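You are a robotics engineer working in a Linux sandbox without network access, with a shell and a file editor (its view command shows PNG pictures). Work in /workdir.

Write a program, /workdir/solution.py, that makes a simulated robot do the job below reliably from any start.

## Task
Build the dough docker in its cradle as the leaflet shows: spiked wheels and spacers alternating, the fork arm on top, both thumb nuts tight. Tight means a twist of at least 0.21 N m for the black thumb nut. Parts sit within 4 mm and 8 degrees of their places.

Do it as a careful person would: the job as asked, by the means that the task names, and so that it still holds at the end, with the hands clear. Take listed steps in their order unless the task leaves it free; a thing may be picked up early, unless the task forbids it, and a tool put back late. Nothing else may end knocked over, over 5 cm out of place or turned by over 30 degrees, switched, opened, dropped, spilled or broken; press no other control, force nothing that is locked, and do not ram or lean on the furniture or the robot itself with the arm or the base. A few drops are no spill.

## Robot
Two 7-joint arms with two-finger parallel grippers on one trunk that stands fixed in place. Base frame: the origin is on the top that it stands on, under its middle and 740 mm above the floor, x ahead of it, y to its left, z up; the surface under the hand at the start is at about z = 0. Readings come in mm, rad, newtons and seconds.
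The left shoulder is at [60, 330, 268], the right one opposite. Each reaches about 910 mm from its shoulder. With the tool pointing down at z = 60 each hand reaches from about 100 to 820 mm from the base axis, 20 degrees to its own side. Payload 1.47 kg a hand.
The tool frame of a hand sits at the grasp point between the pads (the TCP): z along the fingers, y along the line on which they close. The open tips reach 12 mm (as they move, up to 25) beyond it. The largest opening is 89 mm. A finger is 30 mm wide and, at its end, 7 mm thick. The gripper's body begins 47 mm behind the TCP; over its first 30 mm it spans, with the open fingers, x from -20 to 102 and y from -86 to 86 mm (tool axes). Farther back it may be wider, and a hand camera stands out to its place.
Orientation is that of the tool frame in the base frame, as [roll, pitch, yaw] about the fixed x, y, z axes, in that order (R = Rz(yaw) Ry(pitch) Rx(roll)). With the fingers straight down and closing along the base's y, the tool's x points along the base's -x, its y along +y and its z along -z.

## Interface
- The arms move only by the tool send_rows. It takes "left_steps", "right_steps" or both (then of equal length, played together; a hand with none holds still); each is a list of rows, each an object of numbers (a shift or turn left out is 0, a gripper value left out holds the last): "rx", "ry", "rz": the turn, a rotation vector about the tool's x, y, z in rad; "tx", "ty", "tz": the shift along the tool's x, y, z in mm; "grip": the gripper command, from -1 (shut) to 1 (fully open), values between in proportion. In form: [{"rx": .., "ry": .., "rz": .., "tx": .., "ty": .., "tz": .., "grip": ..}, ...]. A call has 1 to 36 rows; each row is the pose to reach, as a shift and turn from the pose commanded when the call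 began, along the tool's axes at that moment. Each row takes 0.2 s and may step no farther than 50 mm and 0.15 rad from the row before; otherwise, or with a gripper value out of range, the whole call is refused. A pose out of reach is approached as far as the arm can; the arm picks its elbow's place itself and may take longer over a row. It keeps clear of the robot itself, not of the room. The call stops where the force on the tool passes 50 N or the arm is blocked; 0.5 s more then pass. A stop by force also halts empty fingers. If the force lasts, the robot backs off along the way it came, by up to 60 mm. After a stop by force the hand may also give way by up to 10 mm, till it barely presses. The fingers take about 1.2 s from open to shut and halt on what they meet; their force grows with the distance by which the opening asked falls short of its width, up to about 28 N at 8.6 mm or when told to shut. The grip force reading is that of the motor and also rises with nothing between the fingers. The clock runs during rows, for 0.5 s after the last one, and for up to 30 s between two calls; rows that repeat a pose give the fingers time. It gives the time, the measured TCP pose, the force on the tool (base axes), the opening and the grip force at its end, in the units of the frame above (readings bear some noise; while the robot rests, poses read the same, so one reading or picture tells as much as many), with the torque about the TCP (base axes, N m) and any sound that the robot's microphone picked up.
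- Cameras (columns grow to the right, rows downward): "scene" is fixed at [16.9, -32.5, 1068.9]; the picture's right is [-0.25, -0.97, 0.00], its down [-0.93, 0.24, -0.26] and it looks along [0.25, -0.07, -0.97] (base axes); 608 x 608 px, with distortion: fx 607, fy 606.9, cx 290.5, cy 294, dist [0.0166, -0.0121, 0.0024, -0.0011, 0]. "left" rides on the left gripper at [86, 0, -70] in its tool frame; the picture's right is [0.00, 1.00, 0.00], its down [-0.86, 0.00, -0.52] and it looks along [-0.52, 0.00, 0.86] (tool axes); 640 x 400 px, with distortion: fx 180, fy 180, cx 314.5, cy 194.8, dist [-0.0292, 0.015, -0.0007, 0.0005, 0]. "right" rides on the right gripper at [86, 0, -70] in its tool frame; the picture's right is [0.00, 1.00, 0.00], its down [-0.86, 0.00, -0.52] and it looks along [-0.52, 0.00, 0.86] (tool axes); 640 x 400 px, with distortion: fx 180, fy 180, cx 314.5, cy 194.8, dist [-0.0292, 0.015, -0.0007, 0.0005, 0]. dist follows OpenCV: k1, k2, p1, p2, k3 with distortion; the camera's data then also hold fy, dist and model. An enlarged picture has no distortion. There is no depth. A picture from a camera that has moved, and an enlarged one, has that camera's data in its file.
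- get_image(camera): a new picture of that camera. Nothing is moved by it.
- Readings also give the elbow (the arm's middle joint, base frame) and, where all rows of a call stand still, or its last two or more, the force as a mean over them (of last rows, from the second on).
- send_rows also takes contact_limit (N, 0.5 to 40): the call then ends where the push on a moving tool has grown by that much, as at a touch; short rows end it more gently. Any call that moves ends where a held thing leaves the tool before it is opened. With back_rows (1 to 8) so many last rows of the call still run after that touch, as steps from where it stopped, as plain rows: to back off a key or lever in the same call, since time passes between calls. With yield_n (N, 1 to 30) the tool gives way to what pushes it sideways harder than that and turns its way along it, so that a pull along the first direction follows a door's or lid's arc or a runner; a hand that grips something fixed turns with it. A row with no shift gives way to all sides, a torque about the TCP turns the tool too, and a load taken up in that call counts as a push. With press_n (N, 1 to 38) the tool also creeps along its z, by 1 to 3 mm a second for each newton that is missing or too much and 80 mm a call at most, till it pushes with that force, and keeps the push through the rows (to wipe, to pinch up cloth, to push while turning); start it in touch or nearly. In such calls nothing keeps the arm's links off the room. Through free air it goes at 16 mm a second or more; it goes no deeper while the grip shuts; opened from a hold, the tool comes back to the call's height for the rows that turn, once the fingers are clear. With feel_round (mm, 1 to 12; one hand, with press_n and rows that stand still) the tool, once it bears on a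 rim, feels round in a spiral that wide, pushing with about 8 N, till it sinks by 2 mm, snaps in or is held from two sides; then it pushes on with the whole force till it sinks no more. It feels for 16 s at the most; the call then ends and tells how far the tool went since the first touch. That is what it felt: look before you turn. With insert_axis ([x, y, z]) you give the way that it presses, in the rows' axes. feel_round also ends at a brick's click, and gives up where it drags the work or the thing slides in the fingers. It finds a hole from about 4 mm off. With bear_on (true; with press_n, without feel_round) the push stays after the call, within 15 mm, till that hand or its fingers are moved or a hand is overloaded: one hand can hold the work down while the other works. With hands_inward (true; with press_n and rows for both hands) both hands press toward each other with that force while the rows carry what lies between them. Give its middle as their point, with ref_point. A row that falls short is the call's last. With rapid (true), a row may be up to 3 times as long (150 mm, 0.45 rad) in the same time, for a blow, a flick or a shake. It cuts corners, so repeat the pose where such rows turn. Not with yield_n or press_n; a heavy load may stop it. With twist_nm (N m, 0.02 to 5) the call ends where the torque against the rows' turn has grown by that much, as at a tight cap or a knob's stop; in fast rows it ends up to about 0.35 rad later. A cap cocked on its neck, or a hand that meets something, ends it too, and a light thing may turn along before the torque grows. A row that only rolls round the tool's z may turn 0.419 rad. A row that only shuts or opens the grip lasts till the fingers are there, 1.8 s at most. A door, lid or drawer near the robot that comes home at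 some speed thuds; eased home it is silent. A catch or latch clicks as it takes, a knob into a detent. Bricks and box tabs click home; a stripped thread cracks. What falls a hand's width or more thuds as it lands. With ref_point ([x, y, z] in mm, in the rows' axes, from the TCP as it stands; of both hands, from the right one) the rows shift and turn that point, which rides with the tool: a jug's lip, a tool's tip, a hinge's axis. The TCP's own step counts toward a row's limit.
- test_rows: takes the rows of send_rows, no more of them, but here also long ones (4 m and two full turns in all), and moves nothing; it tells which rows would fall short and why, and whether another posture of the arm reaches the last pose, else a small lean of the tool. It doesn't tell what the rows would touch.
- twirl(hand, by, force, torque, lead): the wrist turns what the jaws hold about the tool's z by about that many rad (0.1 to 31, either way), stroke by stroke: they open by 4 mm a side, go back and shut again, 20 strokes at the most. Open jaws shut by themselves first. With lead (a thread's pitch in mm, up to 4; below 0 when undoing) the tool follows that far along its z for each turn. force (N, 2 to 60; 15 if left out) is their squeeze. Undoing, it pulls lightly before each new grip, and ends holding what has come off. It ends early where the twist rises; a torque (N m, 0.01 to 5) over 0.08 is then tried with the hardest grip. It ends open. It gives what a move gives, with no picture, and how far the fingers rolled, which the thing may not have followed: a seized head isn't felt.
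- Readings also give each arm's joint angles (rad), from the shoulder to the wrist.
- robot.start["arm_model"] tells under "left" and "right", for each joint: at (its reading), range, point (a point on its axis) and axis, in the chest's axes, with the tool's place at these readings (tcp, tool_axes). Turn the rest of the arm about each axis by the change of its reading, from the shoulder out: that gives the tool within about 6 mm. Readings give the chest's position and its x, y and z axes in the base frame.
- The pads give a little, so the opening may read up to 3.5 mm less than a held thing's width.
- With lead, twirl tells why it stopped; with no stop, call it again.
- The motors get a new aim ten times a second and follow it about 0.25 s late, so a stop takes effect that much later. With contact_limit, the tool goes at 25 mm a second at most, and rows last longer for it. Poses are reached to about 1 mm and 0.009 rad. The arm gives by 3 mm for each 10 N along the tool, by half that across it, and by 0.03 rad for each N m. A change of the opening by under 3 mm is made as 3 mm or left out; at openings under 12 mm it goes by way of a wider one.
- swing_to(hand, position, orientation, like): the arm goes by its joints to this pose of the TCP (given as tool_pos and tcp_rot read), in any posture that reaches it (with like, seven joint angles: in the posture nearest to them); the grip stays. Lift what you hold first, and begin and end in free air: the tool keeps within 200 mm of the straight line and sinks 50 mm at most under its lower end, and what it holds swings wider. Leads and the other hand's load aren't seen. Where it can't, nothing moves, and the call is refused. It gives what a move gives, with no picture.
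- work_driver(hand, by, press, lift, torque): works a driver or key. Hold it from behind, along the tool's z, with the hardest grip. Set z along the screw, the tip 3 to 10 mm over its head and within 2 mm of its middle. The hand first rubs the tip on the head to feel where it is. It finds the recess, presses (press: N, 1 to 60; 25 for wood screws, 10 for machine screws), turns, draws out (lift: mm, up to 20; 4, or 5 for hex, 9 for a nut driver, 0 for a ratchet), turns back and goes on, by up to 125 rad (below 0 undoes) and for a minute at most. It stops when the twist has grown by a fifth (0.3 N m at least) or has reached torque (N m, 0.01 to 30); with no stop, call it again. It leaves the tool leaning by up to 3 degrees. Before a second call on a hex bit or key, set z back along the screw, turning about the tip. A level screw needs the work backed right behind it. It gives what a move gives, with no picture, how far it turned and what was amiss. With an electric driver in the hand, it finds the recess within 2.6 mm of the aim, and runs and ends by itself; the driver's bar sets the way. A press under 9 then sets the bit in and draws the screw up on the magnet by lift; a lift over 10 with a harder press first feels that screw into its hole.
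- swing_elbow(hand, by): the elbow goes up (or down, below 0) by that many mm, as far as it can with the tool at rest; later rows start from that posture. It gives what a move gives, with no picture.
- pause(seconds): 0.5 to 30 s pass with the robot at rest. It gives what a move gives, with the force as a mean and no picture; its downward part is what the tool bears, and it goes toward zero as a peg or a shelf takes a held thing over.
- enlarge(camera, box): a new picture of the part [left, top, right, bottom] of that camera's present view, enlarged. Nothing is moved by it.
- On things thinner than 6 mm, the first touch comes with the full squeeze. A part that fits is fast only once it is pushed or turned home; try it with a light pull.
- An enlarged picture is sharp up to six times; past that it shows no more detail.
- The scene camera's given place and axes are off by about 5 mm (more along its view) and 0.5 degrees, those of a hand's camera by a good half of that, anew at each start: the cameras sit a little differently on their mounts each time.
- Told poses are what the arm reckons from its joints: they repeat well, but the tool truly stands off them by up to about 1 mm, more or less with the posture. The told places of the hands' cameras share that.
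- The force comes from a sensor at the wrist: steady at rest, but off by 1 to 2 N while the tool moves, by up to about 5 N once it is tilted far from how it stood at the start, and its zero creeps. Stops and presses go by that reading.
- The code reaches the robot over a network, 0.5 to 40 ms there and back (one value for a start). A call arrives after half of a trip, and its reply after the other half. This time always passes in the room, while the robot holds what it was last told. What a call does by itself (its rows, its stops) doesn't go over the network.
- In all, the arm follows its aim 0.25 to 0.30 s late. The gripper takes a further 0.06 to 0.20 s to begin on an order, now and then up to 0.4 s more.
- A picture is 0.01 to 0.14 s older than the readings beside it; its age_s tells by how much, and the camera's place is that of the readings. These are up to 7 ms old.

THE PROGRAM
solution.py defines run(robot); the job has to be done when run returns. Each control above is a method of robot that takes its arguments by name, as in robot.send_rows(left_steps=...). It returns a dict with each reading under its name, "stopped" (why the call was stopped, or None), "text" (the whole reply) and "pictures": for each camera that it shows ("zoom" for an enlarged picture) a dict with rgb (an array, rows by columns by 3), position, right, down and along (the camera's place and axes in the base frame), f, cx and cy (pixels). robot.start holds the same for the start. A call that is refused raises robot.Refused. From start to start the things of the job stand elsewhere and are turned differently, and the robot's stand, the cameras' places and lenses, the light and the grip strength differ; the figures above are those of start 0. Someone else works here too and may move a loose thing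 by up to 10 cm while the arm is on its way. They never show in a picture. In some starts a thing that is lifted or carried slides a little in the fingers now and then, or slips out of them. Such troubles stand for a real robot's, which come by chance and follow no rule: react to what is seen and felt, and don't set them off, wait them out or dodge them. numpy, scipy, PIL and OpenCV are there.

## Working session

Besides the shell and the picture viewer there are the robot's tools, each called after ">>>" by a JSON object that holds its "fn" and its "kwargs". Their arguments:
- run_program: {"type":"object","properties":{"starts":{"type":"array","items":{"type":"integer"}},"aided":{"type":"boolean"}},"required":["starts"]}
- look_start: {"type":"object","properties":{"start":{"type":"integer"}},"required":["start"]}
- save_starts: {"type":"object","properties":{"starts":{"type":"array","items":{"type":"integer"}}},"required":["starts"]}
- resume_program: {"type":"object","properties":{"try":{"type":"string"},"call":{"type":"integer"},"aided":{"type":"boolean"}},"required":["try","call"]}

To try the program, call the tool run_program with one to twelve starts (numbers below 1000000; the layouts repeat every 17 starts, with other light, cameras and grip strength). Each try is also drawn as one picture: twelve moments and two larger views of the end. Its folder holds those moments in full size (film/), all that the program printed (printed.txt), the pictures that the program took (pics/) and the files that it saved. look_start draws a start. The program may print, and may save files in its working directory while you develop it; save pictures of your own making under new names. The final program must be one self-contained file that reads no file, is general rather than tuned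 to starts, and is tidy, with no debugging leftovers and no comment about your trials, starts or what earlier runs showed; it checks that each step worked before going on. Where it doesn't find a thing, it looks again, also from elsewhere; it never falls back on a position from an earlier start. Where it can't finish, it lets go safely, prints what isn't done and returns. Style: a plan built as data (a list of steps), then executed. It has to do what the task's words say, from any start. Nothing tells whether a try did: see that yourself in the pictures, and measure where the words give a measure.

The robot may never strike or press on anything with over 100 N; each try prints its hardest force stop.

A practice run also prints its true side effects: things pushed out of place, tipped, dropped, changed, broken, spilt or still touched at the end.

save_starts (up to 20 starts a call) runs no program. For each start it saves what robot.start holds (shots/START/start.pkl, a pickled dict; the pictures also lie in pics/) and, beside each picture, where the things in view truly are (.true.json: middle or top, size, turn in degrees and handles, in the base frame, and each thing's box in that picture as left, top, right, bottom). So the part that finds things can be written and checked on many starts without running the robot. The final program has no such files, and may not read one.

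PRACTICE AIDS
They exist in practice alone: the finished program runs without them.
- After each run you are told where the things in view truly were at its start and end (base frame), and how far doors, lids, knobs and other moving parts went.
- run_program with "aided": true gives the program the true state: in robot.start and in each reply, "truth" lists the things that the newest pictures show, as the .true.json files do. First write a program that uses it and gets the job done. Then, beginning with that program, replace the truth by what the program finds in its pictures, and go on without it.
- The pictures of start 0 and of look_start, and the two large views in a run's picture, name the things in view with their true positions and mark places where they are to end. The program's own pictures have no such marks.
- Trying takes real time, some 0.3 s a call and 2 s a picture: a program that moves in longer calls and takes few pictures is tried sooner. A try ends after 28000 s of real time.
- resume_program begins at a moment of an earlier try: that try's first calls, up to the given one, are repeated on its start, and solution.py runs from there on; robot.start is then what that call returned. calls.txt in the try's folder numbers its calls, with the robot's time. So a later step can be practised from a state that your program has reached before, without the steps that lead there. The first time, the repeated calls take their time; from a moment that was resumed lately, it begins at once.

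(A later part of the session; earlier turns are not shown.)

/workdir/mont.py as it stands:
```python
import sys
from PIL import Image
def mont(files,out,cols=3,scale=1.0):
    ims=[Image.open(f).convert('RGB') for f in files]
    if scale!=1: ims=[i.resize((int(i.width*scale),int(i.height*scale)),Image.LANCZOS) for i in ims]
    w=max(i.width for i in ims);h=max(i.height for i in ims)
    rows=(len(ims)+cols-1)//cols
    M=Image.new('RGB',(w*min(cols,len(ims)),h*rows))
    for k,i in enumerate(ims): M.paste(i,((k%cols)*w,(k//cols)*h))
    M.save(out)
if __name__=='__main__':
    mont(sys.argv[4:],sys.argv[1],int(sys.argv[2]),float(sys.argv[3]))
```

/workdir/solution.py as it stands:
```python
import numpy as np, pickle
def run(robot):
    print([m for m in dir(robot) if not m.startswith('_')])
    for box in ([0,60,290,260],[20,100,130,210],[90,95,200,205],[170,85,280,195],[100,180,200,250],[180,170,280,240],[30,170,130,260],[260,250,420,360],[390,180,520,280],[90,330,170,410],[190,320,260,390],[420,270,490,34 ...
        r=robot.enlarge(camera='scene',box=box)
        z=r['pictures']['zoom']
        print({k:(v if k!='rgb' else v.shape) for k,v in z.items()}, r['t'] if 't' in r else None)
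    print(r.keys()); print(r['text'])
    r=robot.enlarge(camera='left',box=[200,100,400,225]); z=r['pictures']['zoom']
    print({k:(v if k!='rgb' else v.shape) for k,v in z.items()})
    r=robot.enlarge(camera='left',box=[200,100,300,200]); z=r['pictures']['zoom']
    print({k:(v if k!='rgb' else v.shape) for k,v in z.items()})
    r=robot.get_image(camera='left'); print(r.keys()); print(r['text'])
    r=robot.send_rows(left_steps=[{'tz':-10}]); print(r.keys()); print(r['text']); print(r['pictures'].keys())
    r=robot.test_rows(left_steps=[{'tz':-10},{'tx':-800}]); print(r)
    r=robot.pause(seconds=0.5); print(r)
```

View /workdir/v/a.png

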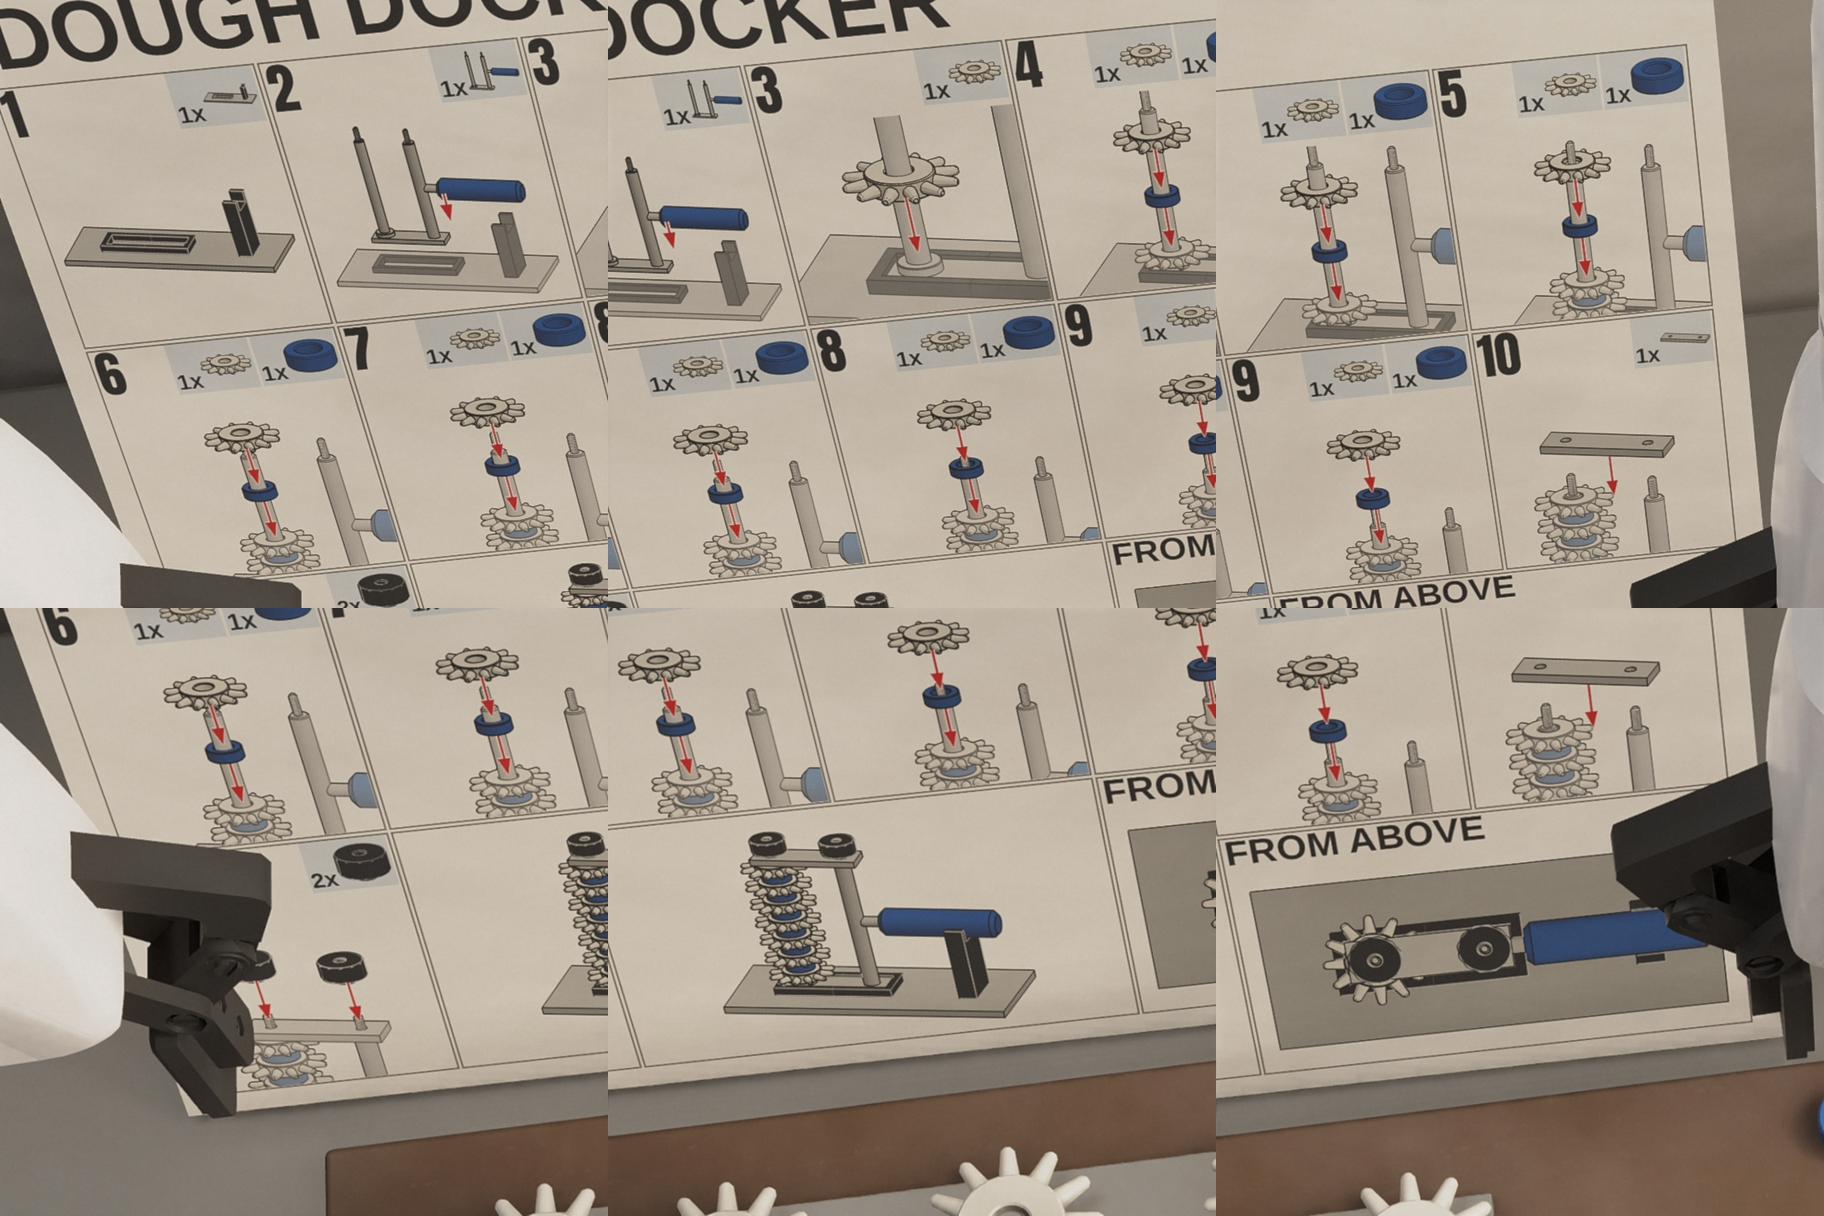

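View /workdir/v/b.png

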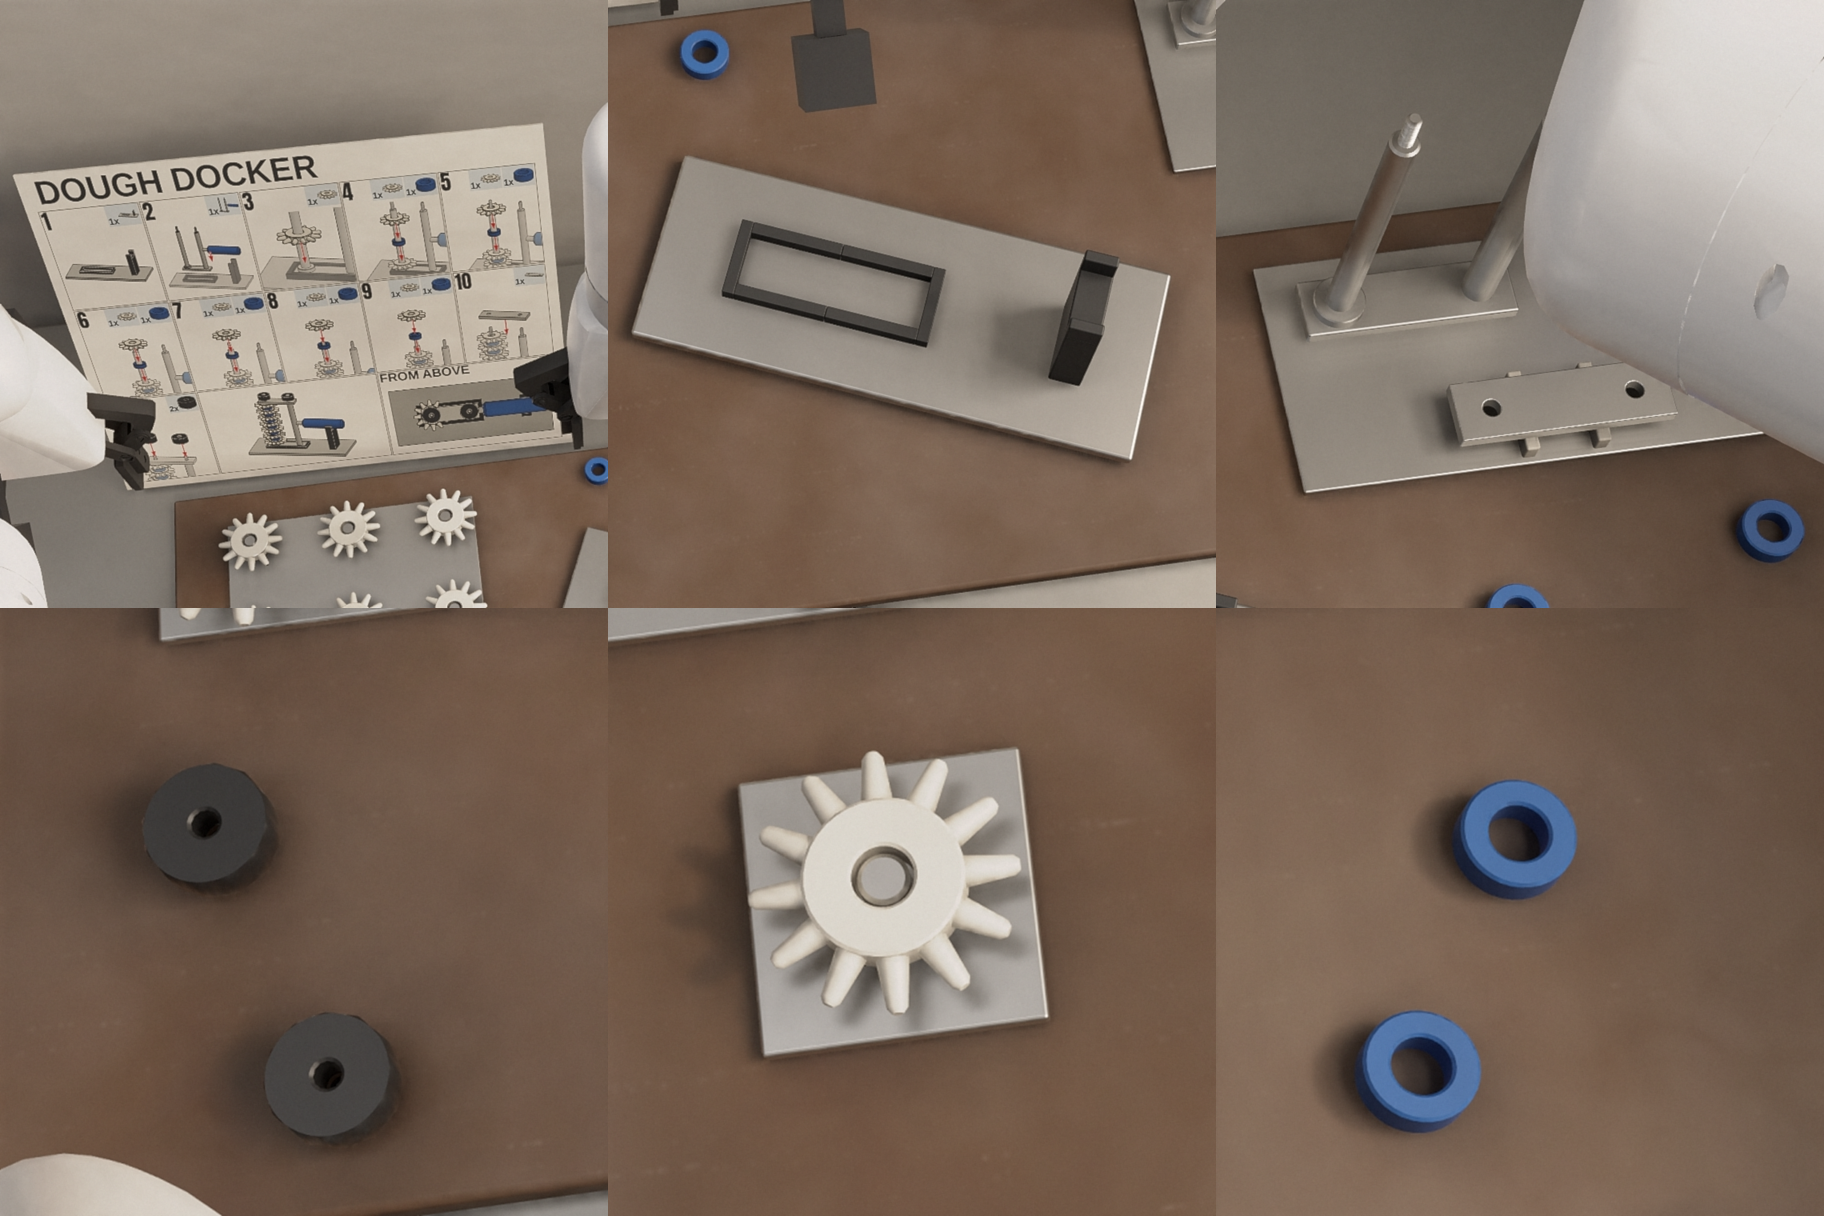

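```bash
cd /workdir; cat > lib0.py <<'E'
import math, pickle
import numpy as np, cv2
from scipy.spatial.transform import Rotation as Rot
DOWN=np.diag([-1.,1.,-1.])
def rz(a): return Rot.from_rotvec([0,0,a]).as_matrix()
def ry(a): return Rot.from_rotvec([0,a,0]).as_matrix()
def down(h,tilt=0): return rz(h)@DOWN@ry(tilt)
CAM=np.array([86.,0,-70.])
def project(p,X):
    d=np.asarray(X,float)-p['position']
    x=d@p['right']/(d@p['along']); y=d@p['down']/(d@p['along'])
    if 'dist' in p:
        k1,k2,p1,p2,k3=p['dist']; r2=x*x+y*y; g=1+k1*r2+k2*r2*r2
        x,y=x*g+2*p1*x*y+p2*(r2+2*x*x), y*g+p1*(r2+2*y*y)+2*p2*x*y
    return np.stack([p['cx']+p['f']*x,p['cy']+p.get('fy',p['f'])*y],-1)
class Bot:
    def __init__(s,robot):
        s.r=robot; s.st=dict(robot.start); s.log=[]; s.base={c:dict(p) for c,p in robot.start['pictures'].items()}
    def upd(s,r):
        s.st.update({k:v for k,v in r.items() if k!='pictures'}); return r
    def pose(s,h): return np.array(s.st[h+'_tool_pos']),Rot.from_euler('xyz',s.st[h+'_tcp_rot']).as_matrix()
    def rows(s,h,p,R=None,grip=None,step=40,astep=0.12,hold=0):
        p0,R0=s.pose(h)
        d=R0.T@(np.array(p,float)-p0); w=np.zeros(3) if R is None else Rot.from_matrix(R0.T@R).as_rotvec()
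        n=int(max(1,math.ceil(np.linalg.norm(d)/step),math.ceil(np.linalg.norm(w)/astep)))
        n=min(n,36-hold)
        rows=[dict(zip(('tx','ty','tz','rx','ry','rz'),map(float,np.r_[d,w]*min(1,(i+1)/n)))) for i in range(n+hold)]
        if grip is not None:
            for r in rows: r['grip']=grip
        return rows
    def move(s,h,p,R=None,grip=None,step=40,astep=0.12,hold=0,**kw):
        r=s.upd(s.r.send_rows(**{h+'_steps':s.rows(h,p,R,grip,step,astep,hold)},**kw))
        e=s.pose(h)[0]-p
        print(h,'move',np.round(p,1),'err',np.round(e,1),'F',r[h+'_wrist_force'],'M',r[h+'_moment'],'w',r[h+'_grip_width'],r[h+'_grasp_force'],'t',r['t'],r['stopped'] or '',[ (k,v) for k,v in r.items() if 'sound' in k or 'short' in k or 'hear' in k])
        return r
    def grip(s,h,g):
        r=s.upd(s.r.send_rows(**{h+'_steps':[{'grip':g}]}))
        print(h,'grip',g,'w',r[h+'_grip_width'],r[h+'_grasp_force'],'F',r[h+'_wrist_force'],r['t'],r['stopped'] or '',[ (k,v) for k,v in r.items() if 'sound' in k or 'hear' in k]); return r
    def view(s,c):
        p=dict(s.base[c])
        if c!='scene':
            P,R=s.pose(c); a=math.radians(31.1)
            p.update(position=P+R@CAM,right=R[:,1],down=R@[-math.cos(a),0,-math.sin(a)],along=R@[-math.sin(a),0,math.cos(a)])
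        return p
    def keep(s,c,p,tag):
        s.log.append(dict(p,cam=c,tag=tag,state={k:v for k,v in s.st.items() if k not in('pictures','text')})); return p
    def snap(s,c,tag=''): return s.keep(c,s.r.get_image(camera=c)['pictures'][c],tag)
    def zoom(s,c,X,rad,tag=''):
        v=s.view(c); X=np.array(X,float)
        pts=X+rad*np.vstack([np.eye(3),-np.eye(3)])
        uv=project(v,pts); H,W=v['rgb'].shape[:2]
        lo=np.maximum(uv.min(0),0); hi=np.minimum(uv.max(0),[W,H])
        return s.keep(c,s.r.enlarge(camera=c,box=[int(lo[0]),int(lo[1]),int(hi[0]+.99),int(hi[1]+.99)])['pictures']['zoom'],tag)
    def cam_to(s,h,C,head,**kw):
        R=down(head); return s.move(h,np.array(C,float)-R@CAM,R,**kw)
    def save(s): pickle.dump(s.log,open('log.pkl','wb'))
    def truth(s,name): return [t for t in s.r.start['truth'] if t['name']==name]
E
cat > e1.py <<'E'
def run(robot):
    b=Bot(robot)
    fr=np.array(b.truth('docker frame')[0]['centre']); fa=np.array(b.truth('fork arm')[0]['centre']); cr=np.array(b.truth('docker cradle')[0]['centre'])
    b.move('left',[250,420,330],down(0))
    h='right'
    ax=fr+[0,85,75]
    for head in (0,math.pi/2,-math.pi/2):
        b.cam_to(h,ax+[0,0,130],head); b.cam_to(h,ax+[0,0,130],head); b.zoom(h,ax,15,'axle top')
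        if head==0: b.snap(h)
    b.cam_to(h,fr+[-140,0,215],0); b.zoom(h,fr,110,'frame side'); b.zoom(h,ax,20,'stud side'); b.zoom(h,ax+[0,0,-145],30,'foot')
    b.cam_to(h,fr+[0,0,230],0); b.zoom(h,fr,100,'frame top')
    b.cam_to(h,fa+[0,0,280],0); b.zoom(h,fa,50,'fork top')
    for head in (0,math.pi/2,-math.pi/2):
        b.cam_to(h,cr+[0,0,220],head); b.zoom(h,cr,120,'cradle top')
    b.cam_to(h,cr+[-140,60,180],-0.4); b.zoom(h,cr,120,'cradle side'); b.snap(h)
    b.zoom('scene',b.pose(h)[0]+[0,0,50],120,'gripper')
    b.grip(h,0); b.snap(h); b.grip(h,-0.4); b.snap(h); b.grip(h,-1); b.snap(h)
    b.save()
E
cat lib0.py e1.py > solution.py
```

```text
(no output)
```

>>> {"fn": "run_program", "kwargs": {"starts": [2], "aided": true}}

```text
start 2: the program ran to its end; ended at 41 s after 35 calls; force stops 0; side effects: pressed on window with the arm or base; picture: runs/004_start2/film.png
truly, at the start (base frame, mm): docker cradle middle [338.0, -102.0, 56.0], turned -113.0 degrees; docker frame middle [470.0, -365.0, 95.0], turned -90.0 degrees; spiked wheel middle [455.0, 120.0, 31.0], turned -90.0 degrees; spacer middle [488.0, -24.0, 19.0], turned 39.0 degrees; spiked wheel middle [455.0, 208.0, 31.0], turned -90.0 degrees; spacer middle [347.0, -434.0, 19.0], turned 180.0 degrees; spiked wheel middle [455.0, 296.0, 31.0], turned -90.0 degrees; spacer middle [325.0, -323.0, 19.0], turned -31.0 degrees; spiked wheel middle [365.0, 120.0, 31.0], turned -90.0 degrees; spacer middle [222.0, -339.0, 19.0], turned 160.0 degrees; spiked wheel middle [365.0, 208.0, 31.0], turned -90.0 degrees; spacer middle [247.0, -456.0, 19.0], turned -166.0 degrees; spiked wheel middle [365.0, 296.0, 31.0], turned -90.0 degrees; spacer middle [276.0, -290.0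, 19.0], turned 78.0 degrees; spiked wheel middle [275.0, 120.0, 31.0], turned -90.0 degrees; fork arm middle [411.0, -360.0, 29.0], turned -90.0 degrees
truly, at the end (base frame, mm): docker cradle middle [338.0, -102.0, 56.0], turned -113.0 degrees; docker frame middle [470.0, -365.0, 95.0], turned -90.0 degrees; spiked wheel middle [455.0, 120.0, 31.0], turned -90.0 degrees; spacer middle [488.0, -24.0, 19.0], turned 39.0 degrees; spiked wheel middle [455.0, 208.0, 31.0], turned -90.0 degrees; spacer middle [347.0, -434.0, 19.0], turned 180.0 degrees; spiked wheel middle [455.0, 296.0, 31.0], turned -90.0 degrees; spacer middle [325.0, -323.0, 19.0], turned -31.0 degrees; spiked wheel middle [365.0, 120.0, 31.0], turned -90.0 degrees; spacer middle [222.0, -339.0, 19.0], turned 160.0 degrees; spiked wheel middle [365.0, 208.0, 31.0], turned -90.0 degrees; spacer middle [247.0, -456.0, 19.0], turned -166.0 degrees; spiked wheel middle [365.0, 296.0, 31.0], turned -90.0 degrees; spacer middle [276.0, -290.0, 19.0], turned 78.0 degrees; spiked wheel middle [275.0, 120.0, 31.0], turned -90.0 degrees; fork arm middle [411.0, -360.0, 29.0], turned -90.0 degrees
left move [250 420 330] err [-0.3 -0.5  0.1] F [0.2, 0.0, 0.3] M [0.01, 0.05, 0.0] w 88.8 0.2 t 1.6  []
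right move [ 556. -280.  230.] err [ 0.  -0.5 -0.3] F [0.3, -0.5, 0.2] M [0.06, 0.05, 0.0] w 88.8 0.1 t 3.9  []
right move [ 556. -280.  230.] err [-0.4 -0.2  0.5] F [-0.1, -0.4, 0.2] M [0.05, 0.0, 0.0] w 88.8 0.1 t 4.6  []
right move [ 470. -194.  230.] err [ 23.8 -23.5  -0.6] F [0.5, -0.3, 0.3] M [0.03, 0.08, -0.01] w 88.8 0.2 t 9.3  []
right move [ 470. -194.  230.] err [ 23.9 -23.6  -0.5] F [0.0, -0.2, 0.2] M [0.03, 0.02, -0.01] w 88.8 0.1 t 10.0  []
right move [ 470. -366.  230.] err [ 6.1 45.8 -3.6] F [0.3, -0.6, 0.1] M [0.08, 0.05, 0.01] w 88.8 0.0 t 15.3 stopped in row 19 (right hand): the arm was blocked (upper arm on something outside); the commanded pose is now the measured one []
right move [ 470. -366.  230.] err [ 5.1 39.6 -3.4] F [0.2, -0.4, 0.0] M [0.07, 0.04, 0.01] w 88.8 0.1 t 17.4 stopped in row 3 (right hand): the arm was blocked (upper arm on something outside); the commanded pose is now the measured one []
right move [ 416. -365.  240.] err [ 54.4  36.2 -12.5] F [0.1, -0.6, 0.2] M [0.07, 0.03, -0.01] w 88.8 0.1 t 19.4 stopped in row 3 (right hand): the arm was blocked (upper arm on something outside); the commanded pose is now the measured one []
right move [ 556. -365.  255.] err [0.1 0.4 0.8] F [0.3, -0.4, -0.2] M [0.05, 0.07, 0.01] w 88.8 0.1 t 21.6  []
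right move [ 497. -360.  239.] err [9.7 1.3 2. ] F [0.2, -0.6, -0.1] M [0.09, 0.05, 0.0] w 88.8 0.1 t 23.6 stopped in row 2 (right hand): the arm was blocked (upper arm on something outside); the commanded pose is now the measured one []
right move [ 424. -102.  206.] err [-0.9  1.   0. ] F [0.2, -0.2, 0.0] M [0.03, 0.03, 0.02] w 88.8 0.0 t 25.5  []
right move [338. -16. 206.] err [ 0.5 -1.1  0.9] F [-0.1, -0.5, -0.2] M [0.06, 0.01, 0.02] w 88.8 0.1 t 28.8  []
right move [ 338. -188.  206.] err [-0.5  0.2 -1.1] F [0.1, -0.3, 0.3] M [0.05, 0.03, 0.01] w 88.8 0.1 t 34.8  []
right move [277.2 -75.5 166. ] err [ 0.3 -0.   0.5] F [0.4, -0.9, 0.0] M [0.1, 0.06, 0.02] w 88.8 0.1 t 37.3  []
right grip 0 w 44.4 0.1 F [0.0, -0.4, 0.2] 38.9  []
right grip -0.4 w 26.5 0.1 F [0.2, -0.5, 0.3] 40.0  []
right grip -1 w 0.0 22.9 F [0.2, -0.4, 0.2] 41.3  []
```

```bash
cd /workdir; ls runs/004_start2 runs/004_start2/film runs/004_start2/pics | tr '\n' ' '; python3 - <<'E'
import pickle,glob
L=pickle.load(open(glob.glob('runs/004_start2/**/log.pkl',recursive=True)[0],'rb'))
for i,p in enumerate(L): print(i,p['tag'],p['state']['right_tool_pos'],p['state']['right_joint angles'],p['state']['right_elbow'])
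E
```

```text
runs/004_start2: calls.txt film film.png log.pkl pics printed.txt solution.py  runs/004_start2/film: 00_0s.png 01_9s.png 02_9s.png 03_15s.png 04_22s.png 05_22s.png 06_29s.png 07_29s.png 08_35s.png 09_40s.png 10_40s.png 11_41s.png  runs/004_start2/pics: 000_left.json 000_left.png 000_right.json 000_right.png 000_scene.json 000_scene.png 004_zoom.json 004_zoom.png 005_right.json 005_right.png 009_zoom.json 009_zoom.png 013_zoom.json 013_zoom.png 015_zoom.json 015_zoom.png 016_zoom.json 016_zoom.png 017_zoom.json 017_zoom.png 020_zoom.json 020_zoom.png 022_zoom.json 022_zoom.png 024_zoom.json 024_zoom.png 027_zoom.json 027_zoom.png 030_zoom.json 030_zoom.png 032_zoom.json 032_zoom.png 033_right.json 033_right.png 034_zoom.json 034_zoom.png 036_right.json 036_right.png 039_right.json 039_right.png 041_right.json 041_right.png 0 axle top [555.6, -280.2, 230.5] [0.342, 0.098, -0.25, 1.92, 0.026, 1.127, -3.061] [139.2, -316.0, 555.1]
1  [555.6, -280.2, 230.5] [0.342, 0.098, -0.25, 1.92, 0.026, 1.127, -3.061] [139.2, -316.0, 555.1]
2 axle top [493.9, -217.6, 229.5] [-0.632, 1.871, 2.384, 1.979, -1.574, 2.424, -3.061] [315.9, -473.1, 218.1]
3 axle top [475.1, -326.4, 226.6] [-1.018, 1.822, 2.307, 2.077, -1.414, 2.327, -1.133] [247.1, -559.1, 229.1]
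4 frame side [470.4, -328.8, 227.5] [-1.012, 1.843, 2.33, 2.091, -1.415, 2.354, -1.208] [247.1, -557.0, 224.1]
5 stud side [470.4, -328.8, 227.5] [-1.012, 1.843, 2.33, 2.091, -1.415, 2.354, -1.208] [247.1, -557.0, 224.1]
6 foot [470.4, -328.8, 227.5] [-1.012, 1.843, 2.33, 2.091, -1.415, 2.354, -1.208] [247.1, -557.0, 224.1]
7 frame top [556.1, -364.6, 255.8] [-0.962, 1.634, 2.255, 1.744, -1.506, 2.255, -2.363] [262.1, -548.1, 283.1]
8 fork top [506.7, -358.7, 241.0] [-0.991, 1.796, 2.346, 1.962, -1.506, 2.367, -2.243] [252.0, -555.1, 239.1]
9 cradle top [423.1, -101.0, 206.0] [-0.59, 1.688, 2.138, 2.091, -1.379, 2.122, -1.621] [328.9, -457.3, 262.0]
10 cradle top [338.5, -17.1, 206.9] [-0.314, 1.717, 2.161, 2.122, -1.374, 2.147, -2.89] [353.2, -379.8, 253.9]
11 cradle top [337.5, -187.8, 204.9] [-1.037, 1.62, 2.182, 2.468, -1.103, 1.97, -0.061] [247.0, -561.0, 283.8]
12 cradle side [277.5, -75.5, 166.5] [-0.627, 1.667, 2.058, 2.464, -1.234, 1.946, -0.864] [325.0, -464.9, 264.0]
13  [277.5, -75.5, 166.5] [-0.627, 1.667, 2.058, 2.464, -1.234, 1.946, -0.864] [325.0, -464.9, 264.0]
14 gripper [277.5, -75.5, 166.5] [-0.627, 1.667, 2.058, 2.464, -1.234, 1.946, -0.864] [325.0, -464.9, 264.0]
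15  [277.7, -75.4, 166.4] [-0.625, 1.663, 2.056, 2.463, -1.234, 1.944, -0.86] [326.1, -464.0, 264.9]
16  [277.7, -75.4, 166.4] [-0.625, 1.663, 2.056, 2.463, -1.234, 1.944, -0.86] [326.1, -464.0, 264.9]
17  [277.7, -75.4, 166.3] [-0.625, 1.663, 2.056, 2.463, -1.234, 1.944, -0.86] [326.1, -464.0, 264.9]
```

View /workdir/runs/004_start2/film.png

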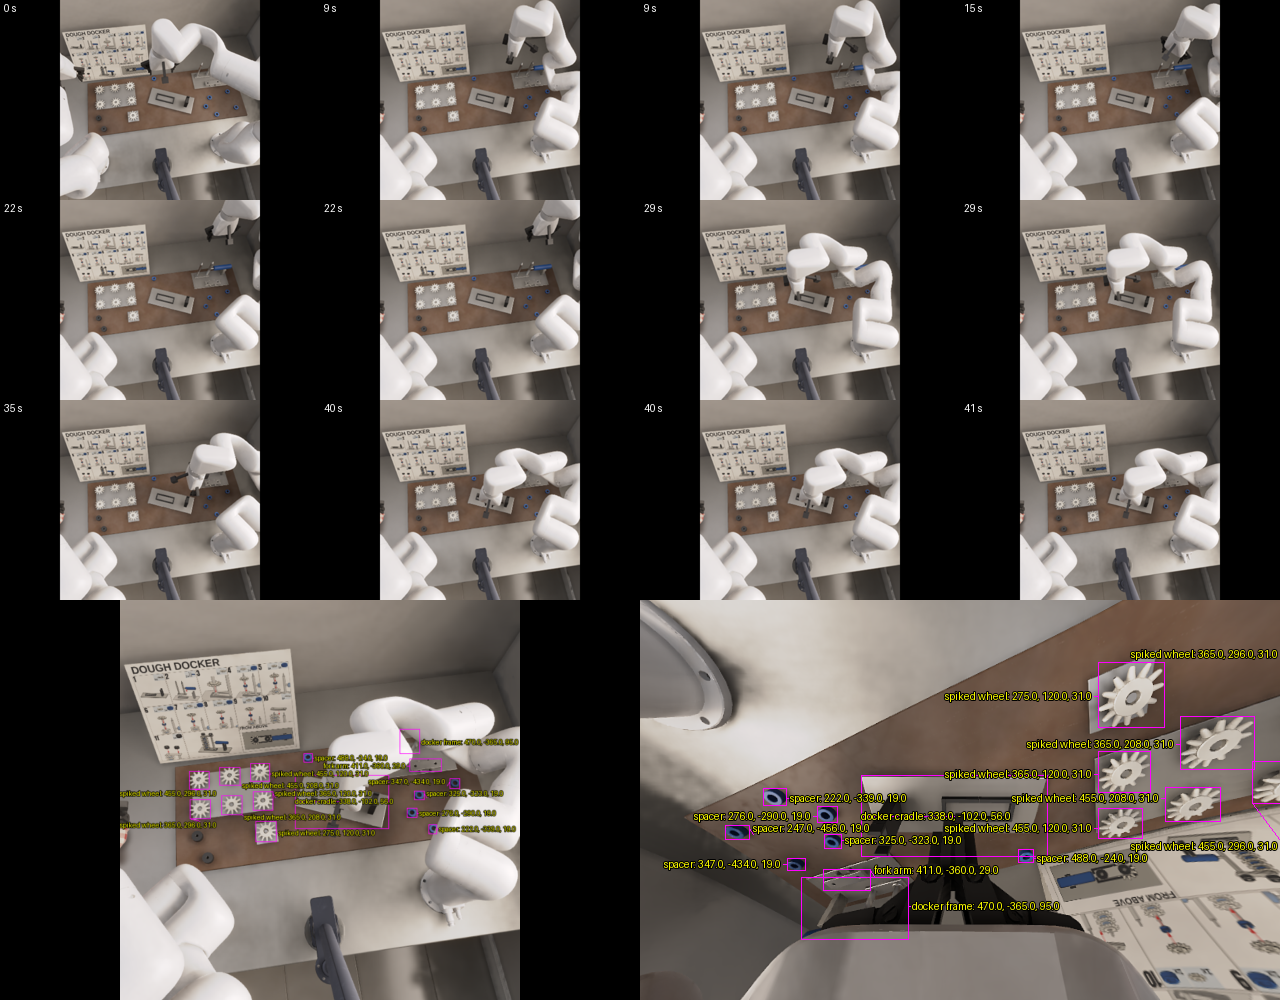

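```bash
cd /workdir; p=runs/004_start2/pics; python3 mont.py v/a.png 3 1 $p/004_zoom.png $p/005_right.png $p/0{15,20,22,24,32,34}_zoom.png $p/039_right.png
```

```text
(no output)
```

View /workdir/v/a.png

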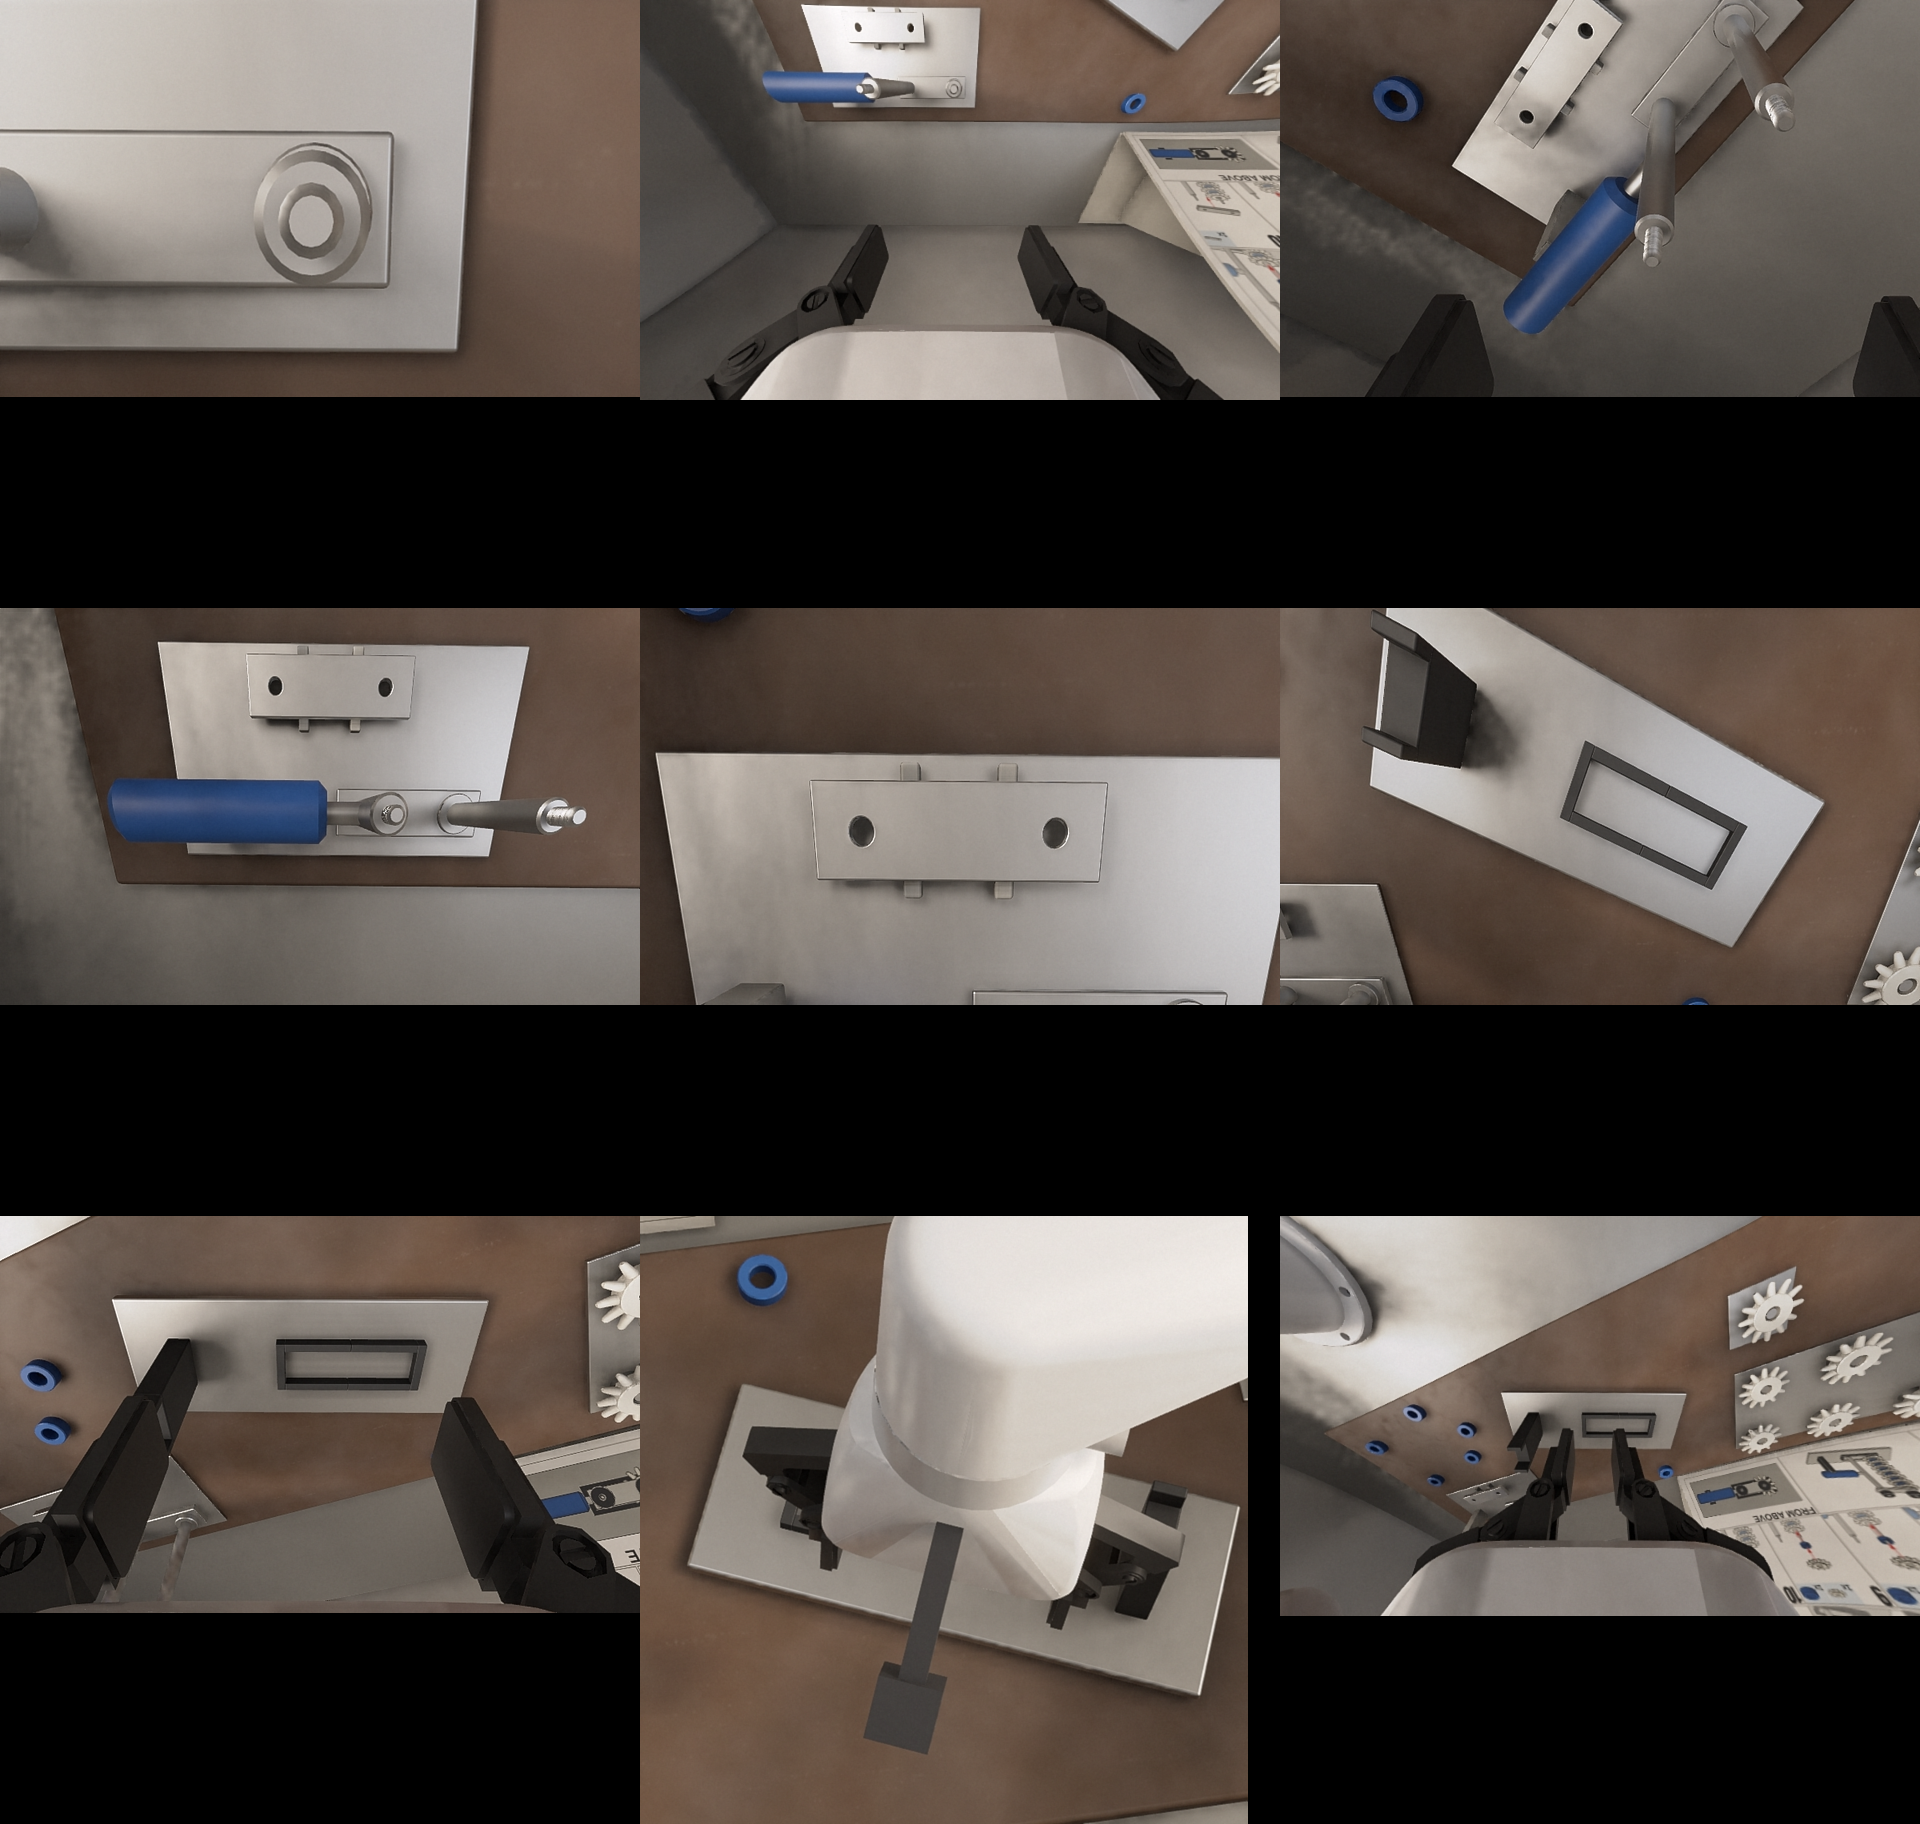

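```bash
cd /workdir; cat > dev.py <<'E'
import pickle,json,glob,numpy as np,cv2
from PIL import Image
from lib0 import project
def start(i): return pickle.load(open(f'shots/{i}/start.pkl','rb'))
def truth(i):
    T={}
    for c in ('scene','left','right'):
        for t in json.load(open(f'shots/{i}/pics/000_{c}.true.json'))['things']: T[(t['name'],tuple(t['centre']))]=t
    return list(T.values())
def log(run):
    return pickle.load(open(glob.glob(f'runs/{run:03d}_*/log.pkl')[0],'rb'))
def ortho(p,c,z,hx,hy,res,yaw=0,grid=None):
    """x (local) to the right, y up"""
    xs=np.arange(-hx,hx,res); ys=np.arange(hy,-hy,-res); U,V=np.meshgrid(xs,ys)
    X=np.stack([c[0]+U*np.cos(yaw)-V*np.sin(yaw),c[1]+U*np.sin(yaw)+V*np.cos(yaw),0*U+z],-1)
    uv=project(p,X).astype(np.float32); uv[((X-p['position'])@p['along'])<=0]=-9
    im=cv2.remap(p['rgb'],uv[...,0],uv[...,1],cv2.INTER_CUBIC)
    if grid:
        for g in np.arange(-2000,2000,grid):
            u=int(round((g+hx)/res)); v=int(round((hy-g)/res))
            if 0<=u<im.shape[1]: im[::4,u]=(255,0,0); cv2.putText(im,'%g'%g,(u+2,12),0,.4,(255,255,0))
            if 0<=v<im.shape[0]: im[v,::4]=(255,0,0); cv2.putText(im,'%g'%g,(2,v-2),0,.4,(255,255,0))
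    return im
def tile(ims,out,cols=3):
    w=max(i.shape[1] for i in ims);h=max(i.shape[0] for i in ims); rows=(len(ims)+cols-1)//cols
    M=np.zeros((h*rows,w*min(cols,len(ims)),3),np.uint8)
    for k,i in enumerate(ims):
        if i.ndim==2: i=np.dstack([i]*3)
        M[(k//cols)*h:(k//cols)*h+i.shape[0],(k%cols)*w:(k%cols)*w+i.shape[1]]=i
    Image.fromarray(M).save(out)
E
python3 - <<'E'
from dev import *
ims=[]
for i in (1,4,12,11):
    f=[t for t in truth(i) if t['name']=='docker frame'][0]['centre']
    ims.append(ortho(start(i)['pictures']['scene'],(f[0],f[1]),0,600,600,2.0,yaw=0,grid=100)[:,:]) if i!=4 else ims.append(ortho(start(i)['pictures']['scene'],(f[0],f[1]+700),0,600,600,2.0,yaw=0,grid=100))
tile(ims,'v/a.png',2)
E
```

```text
(no output)
```

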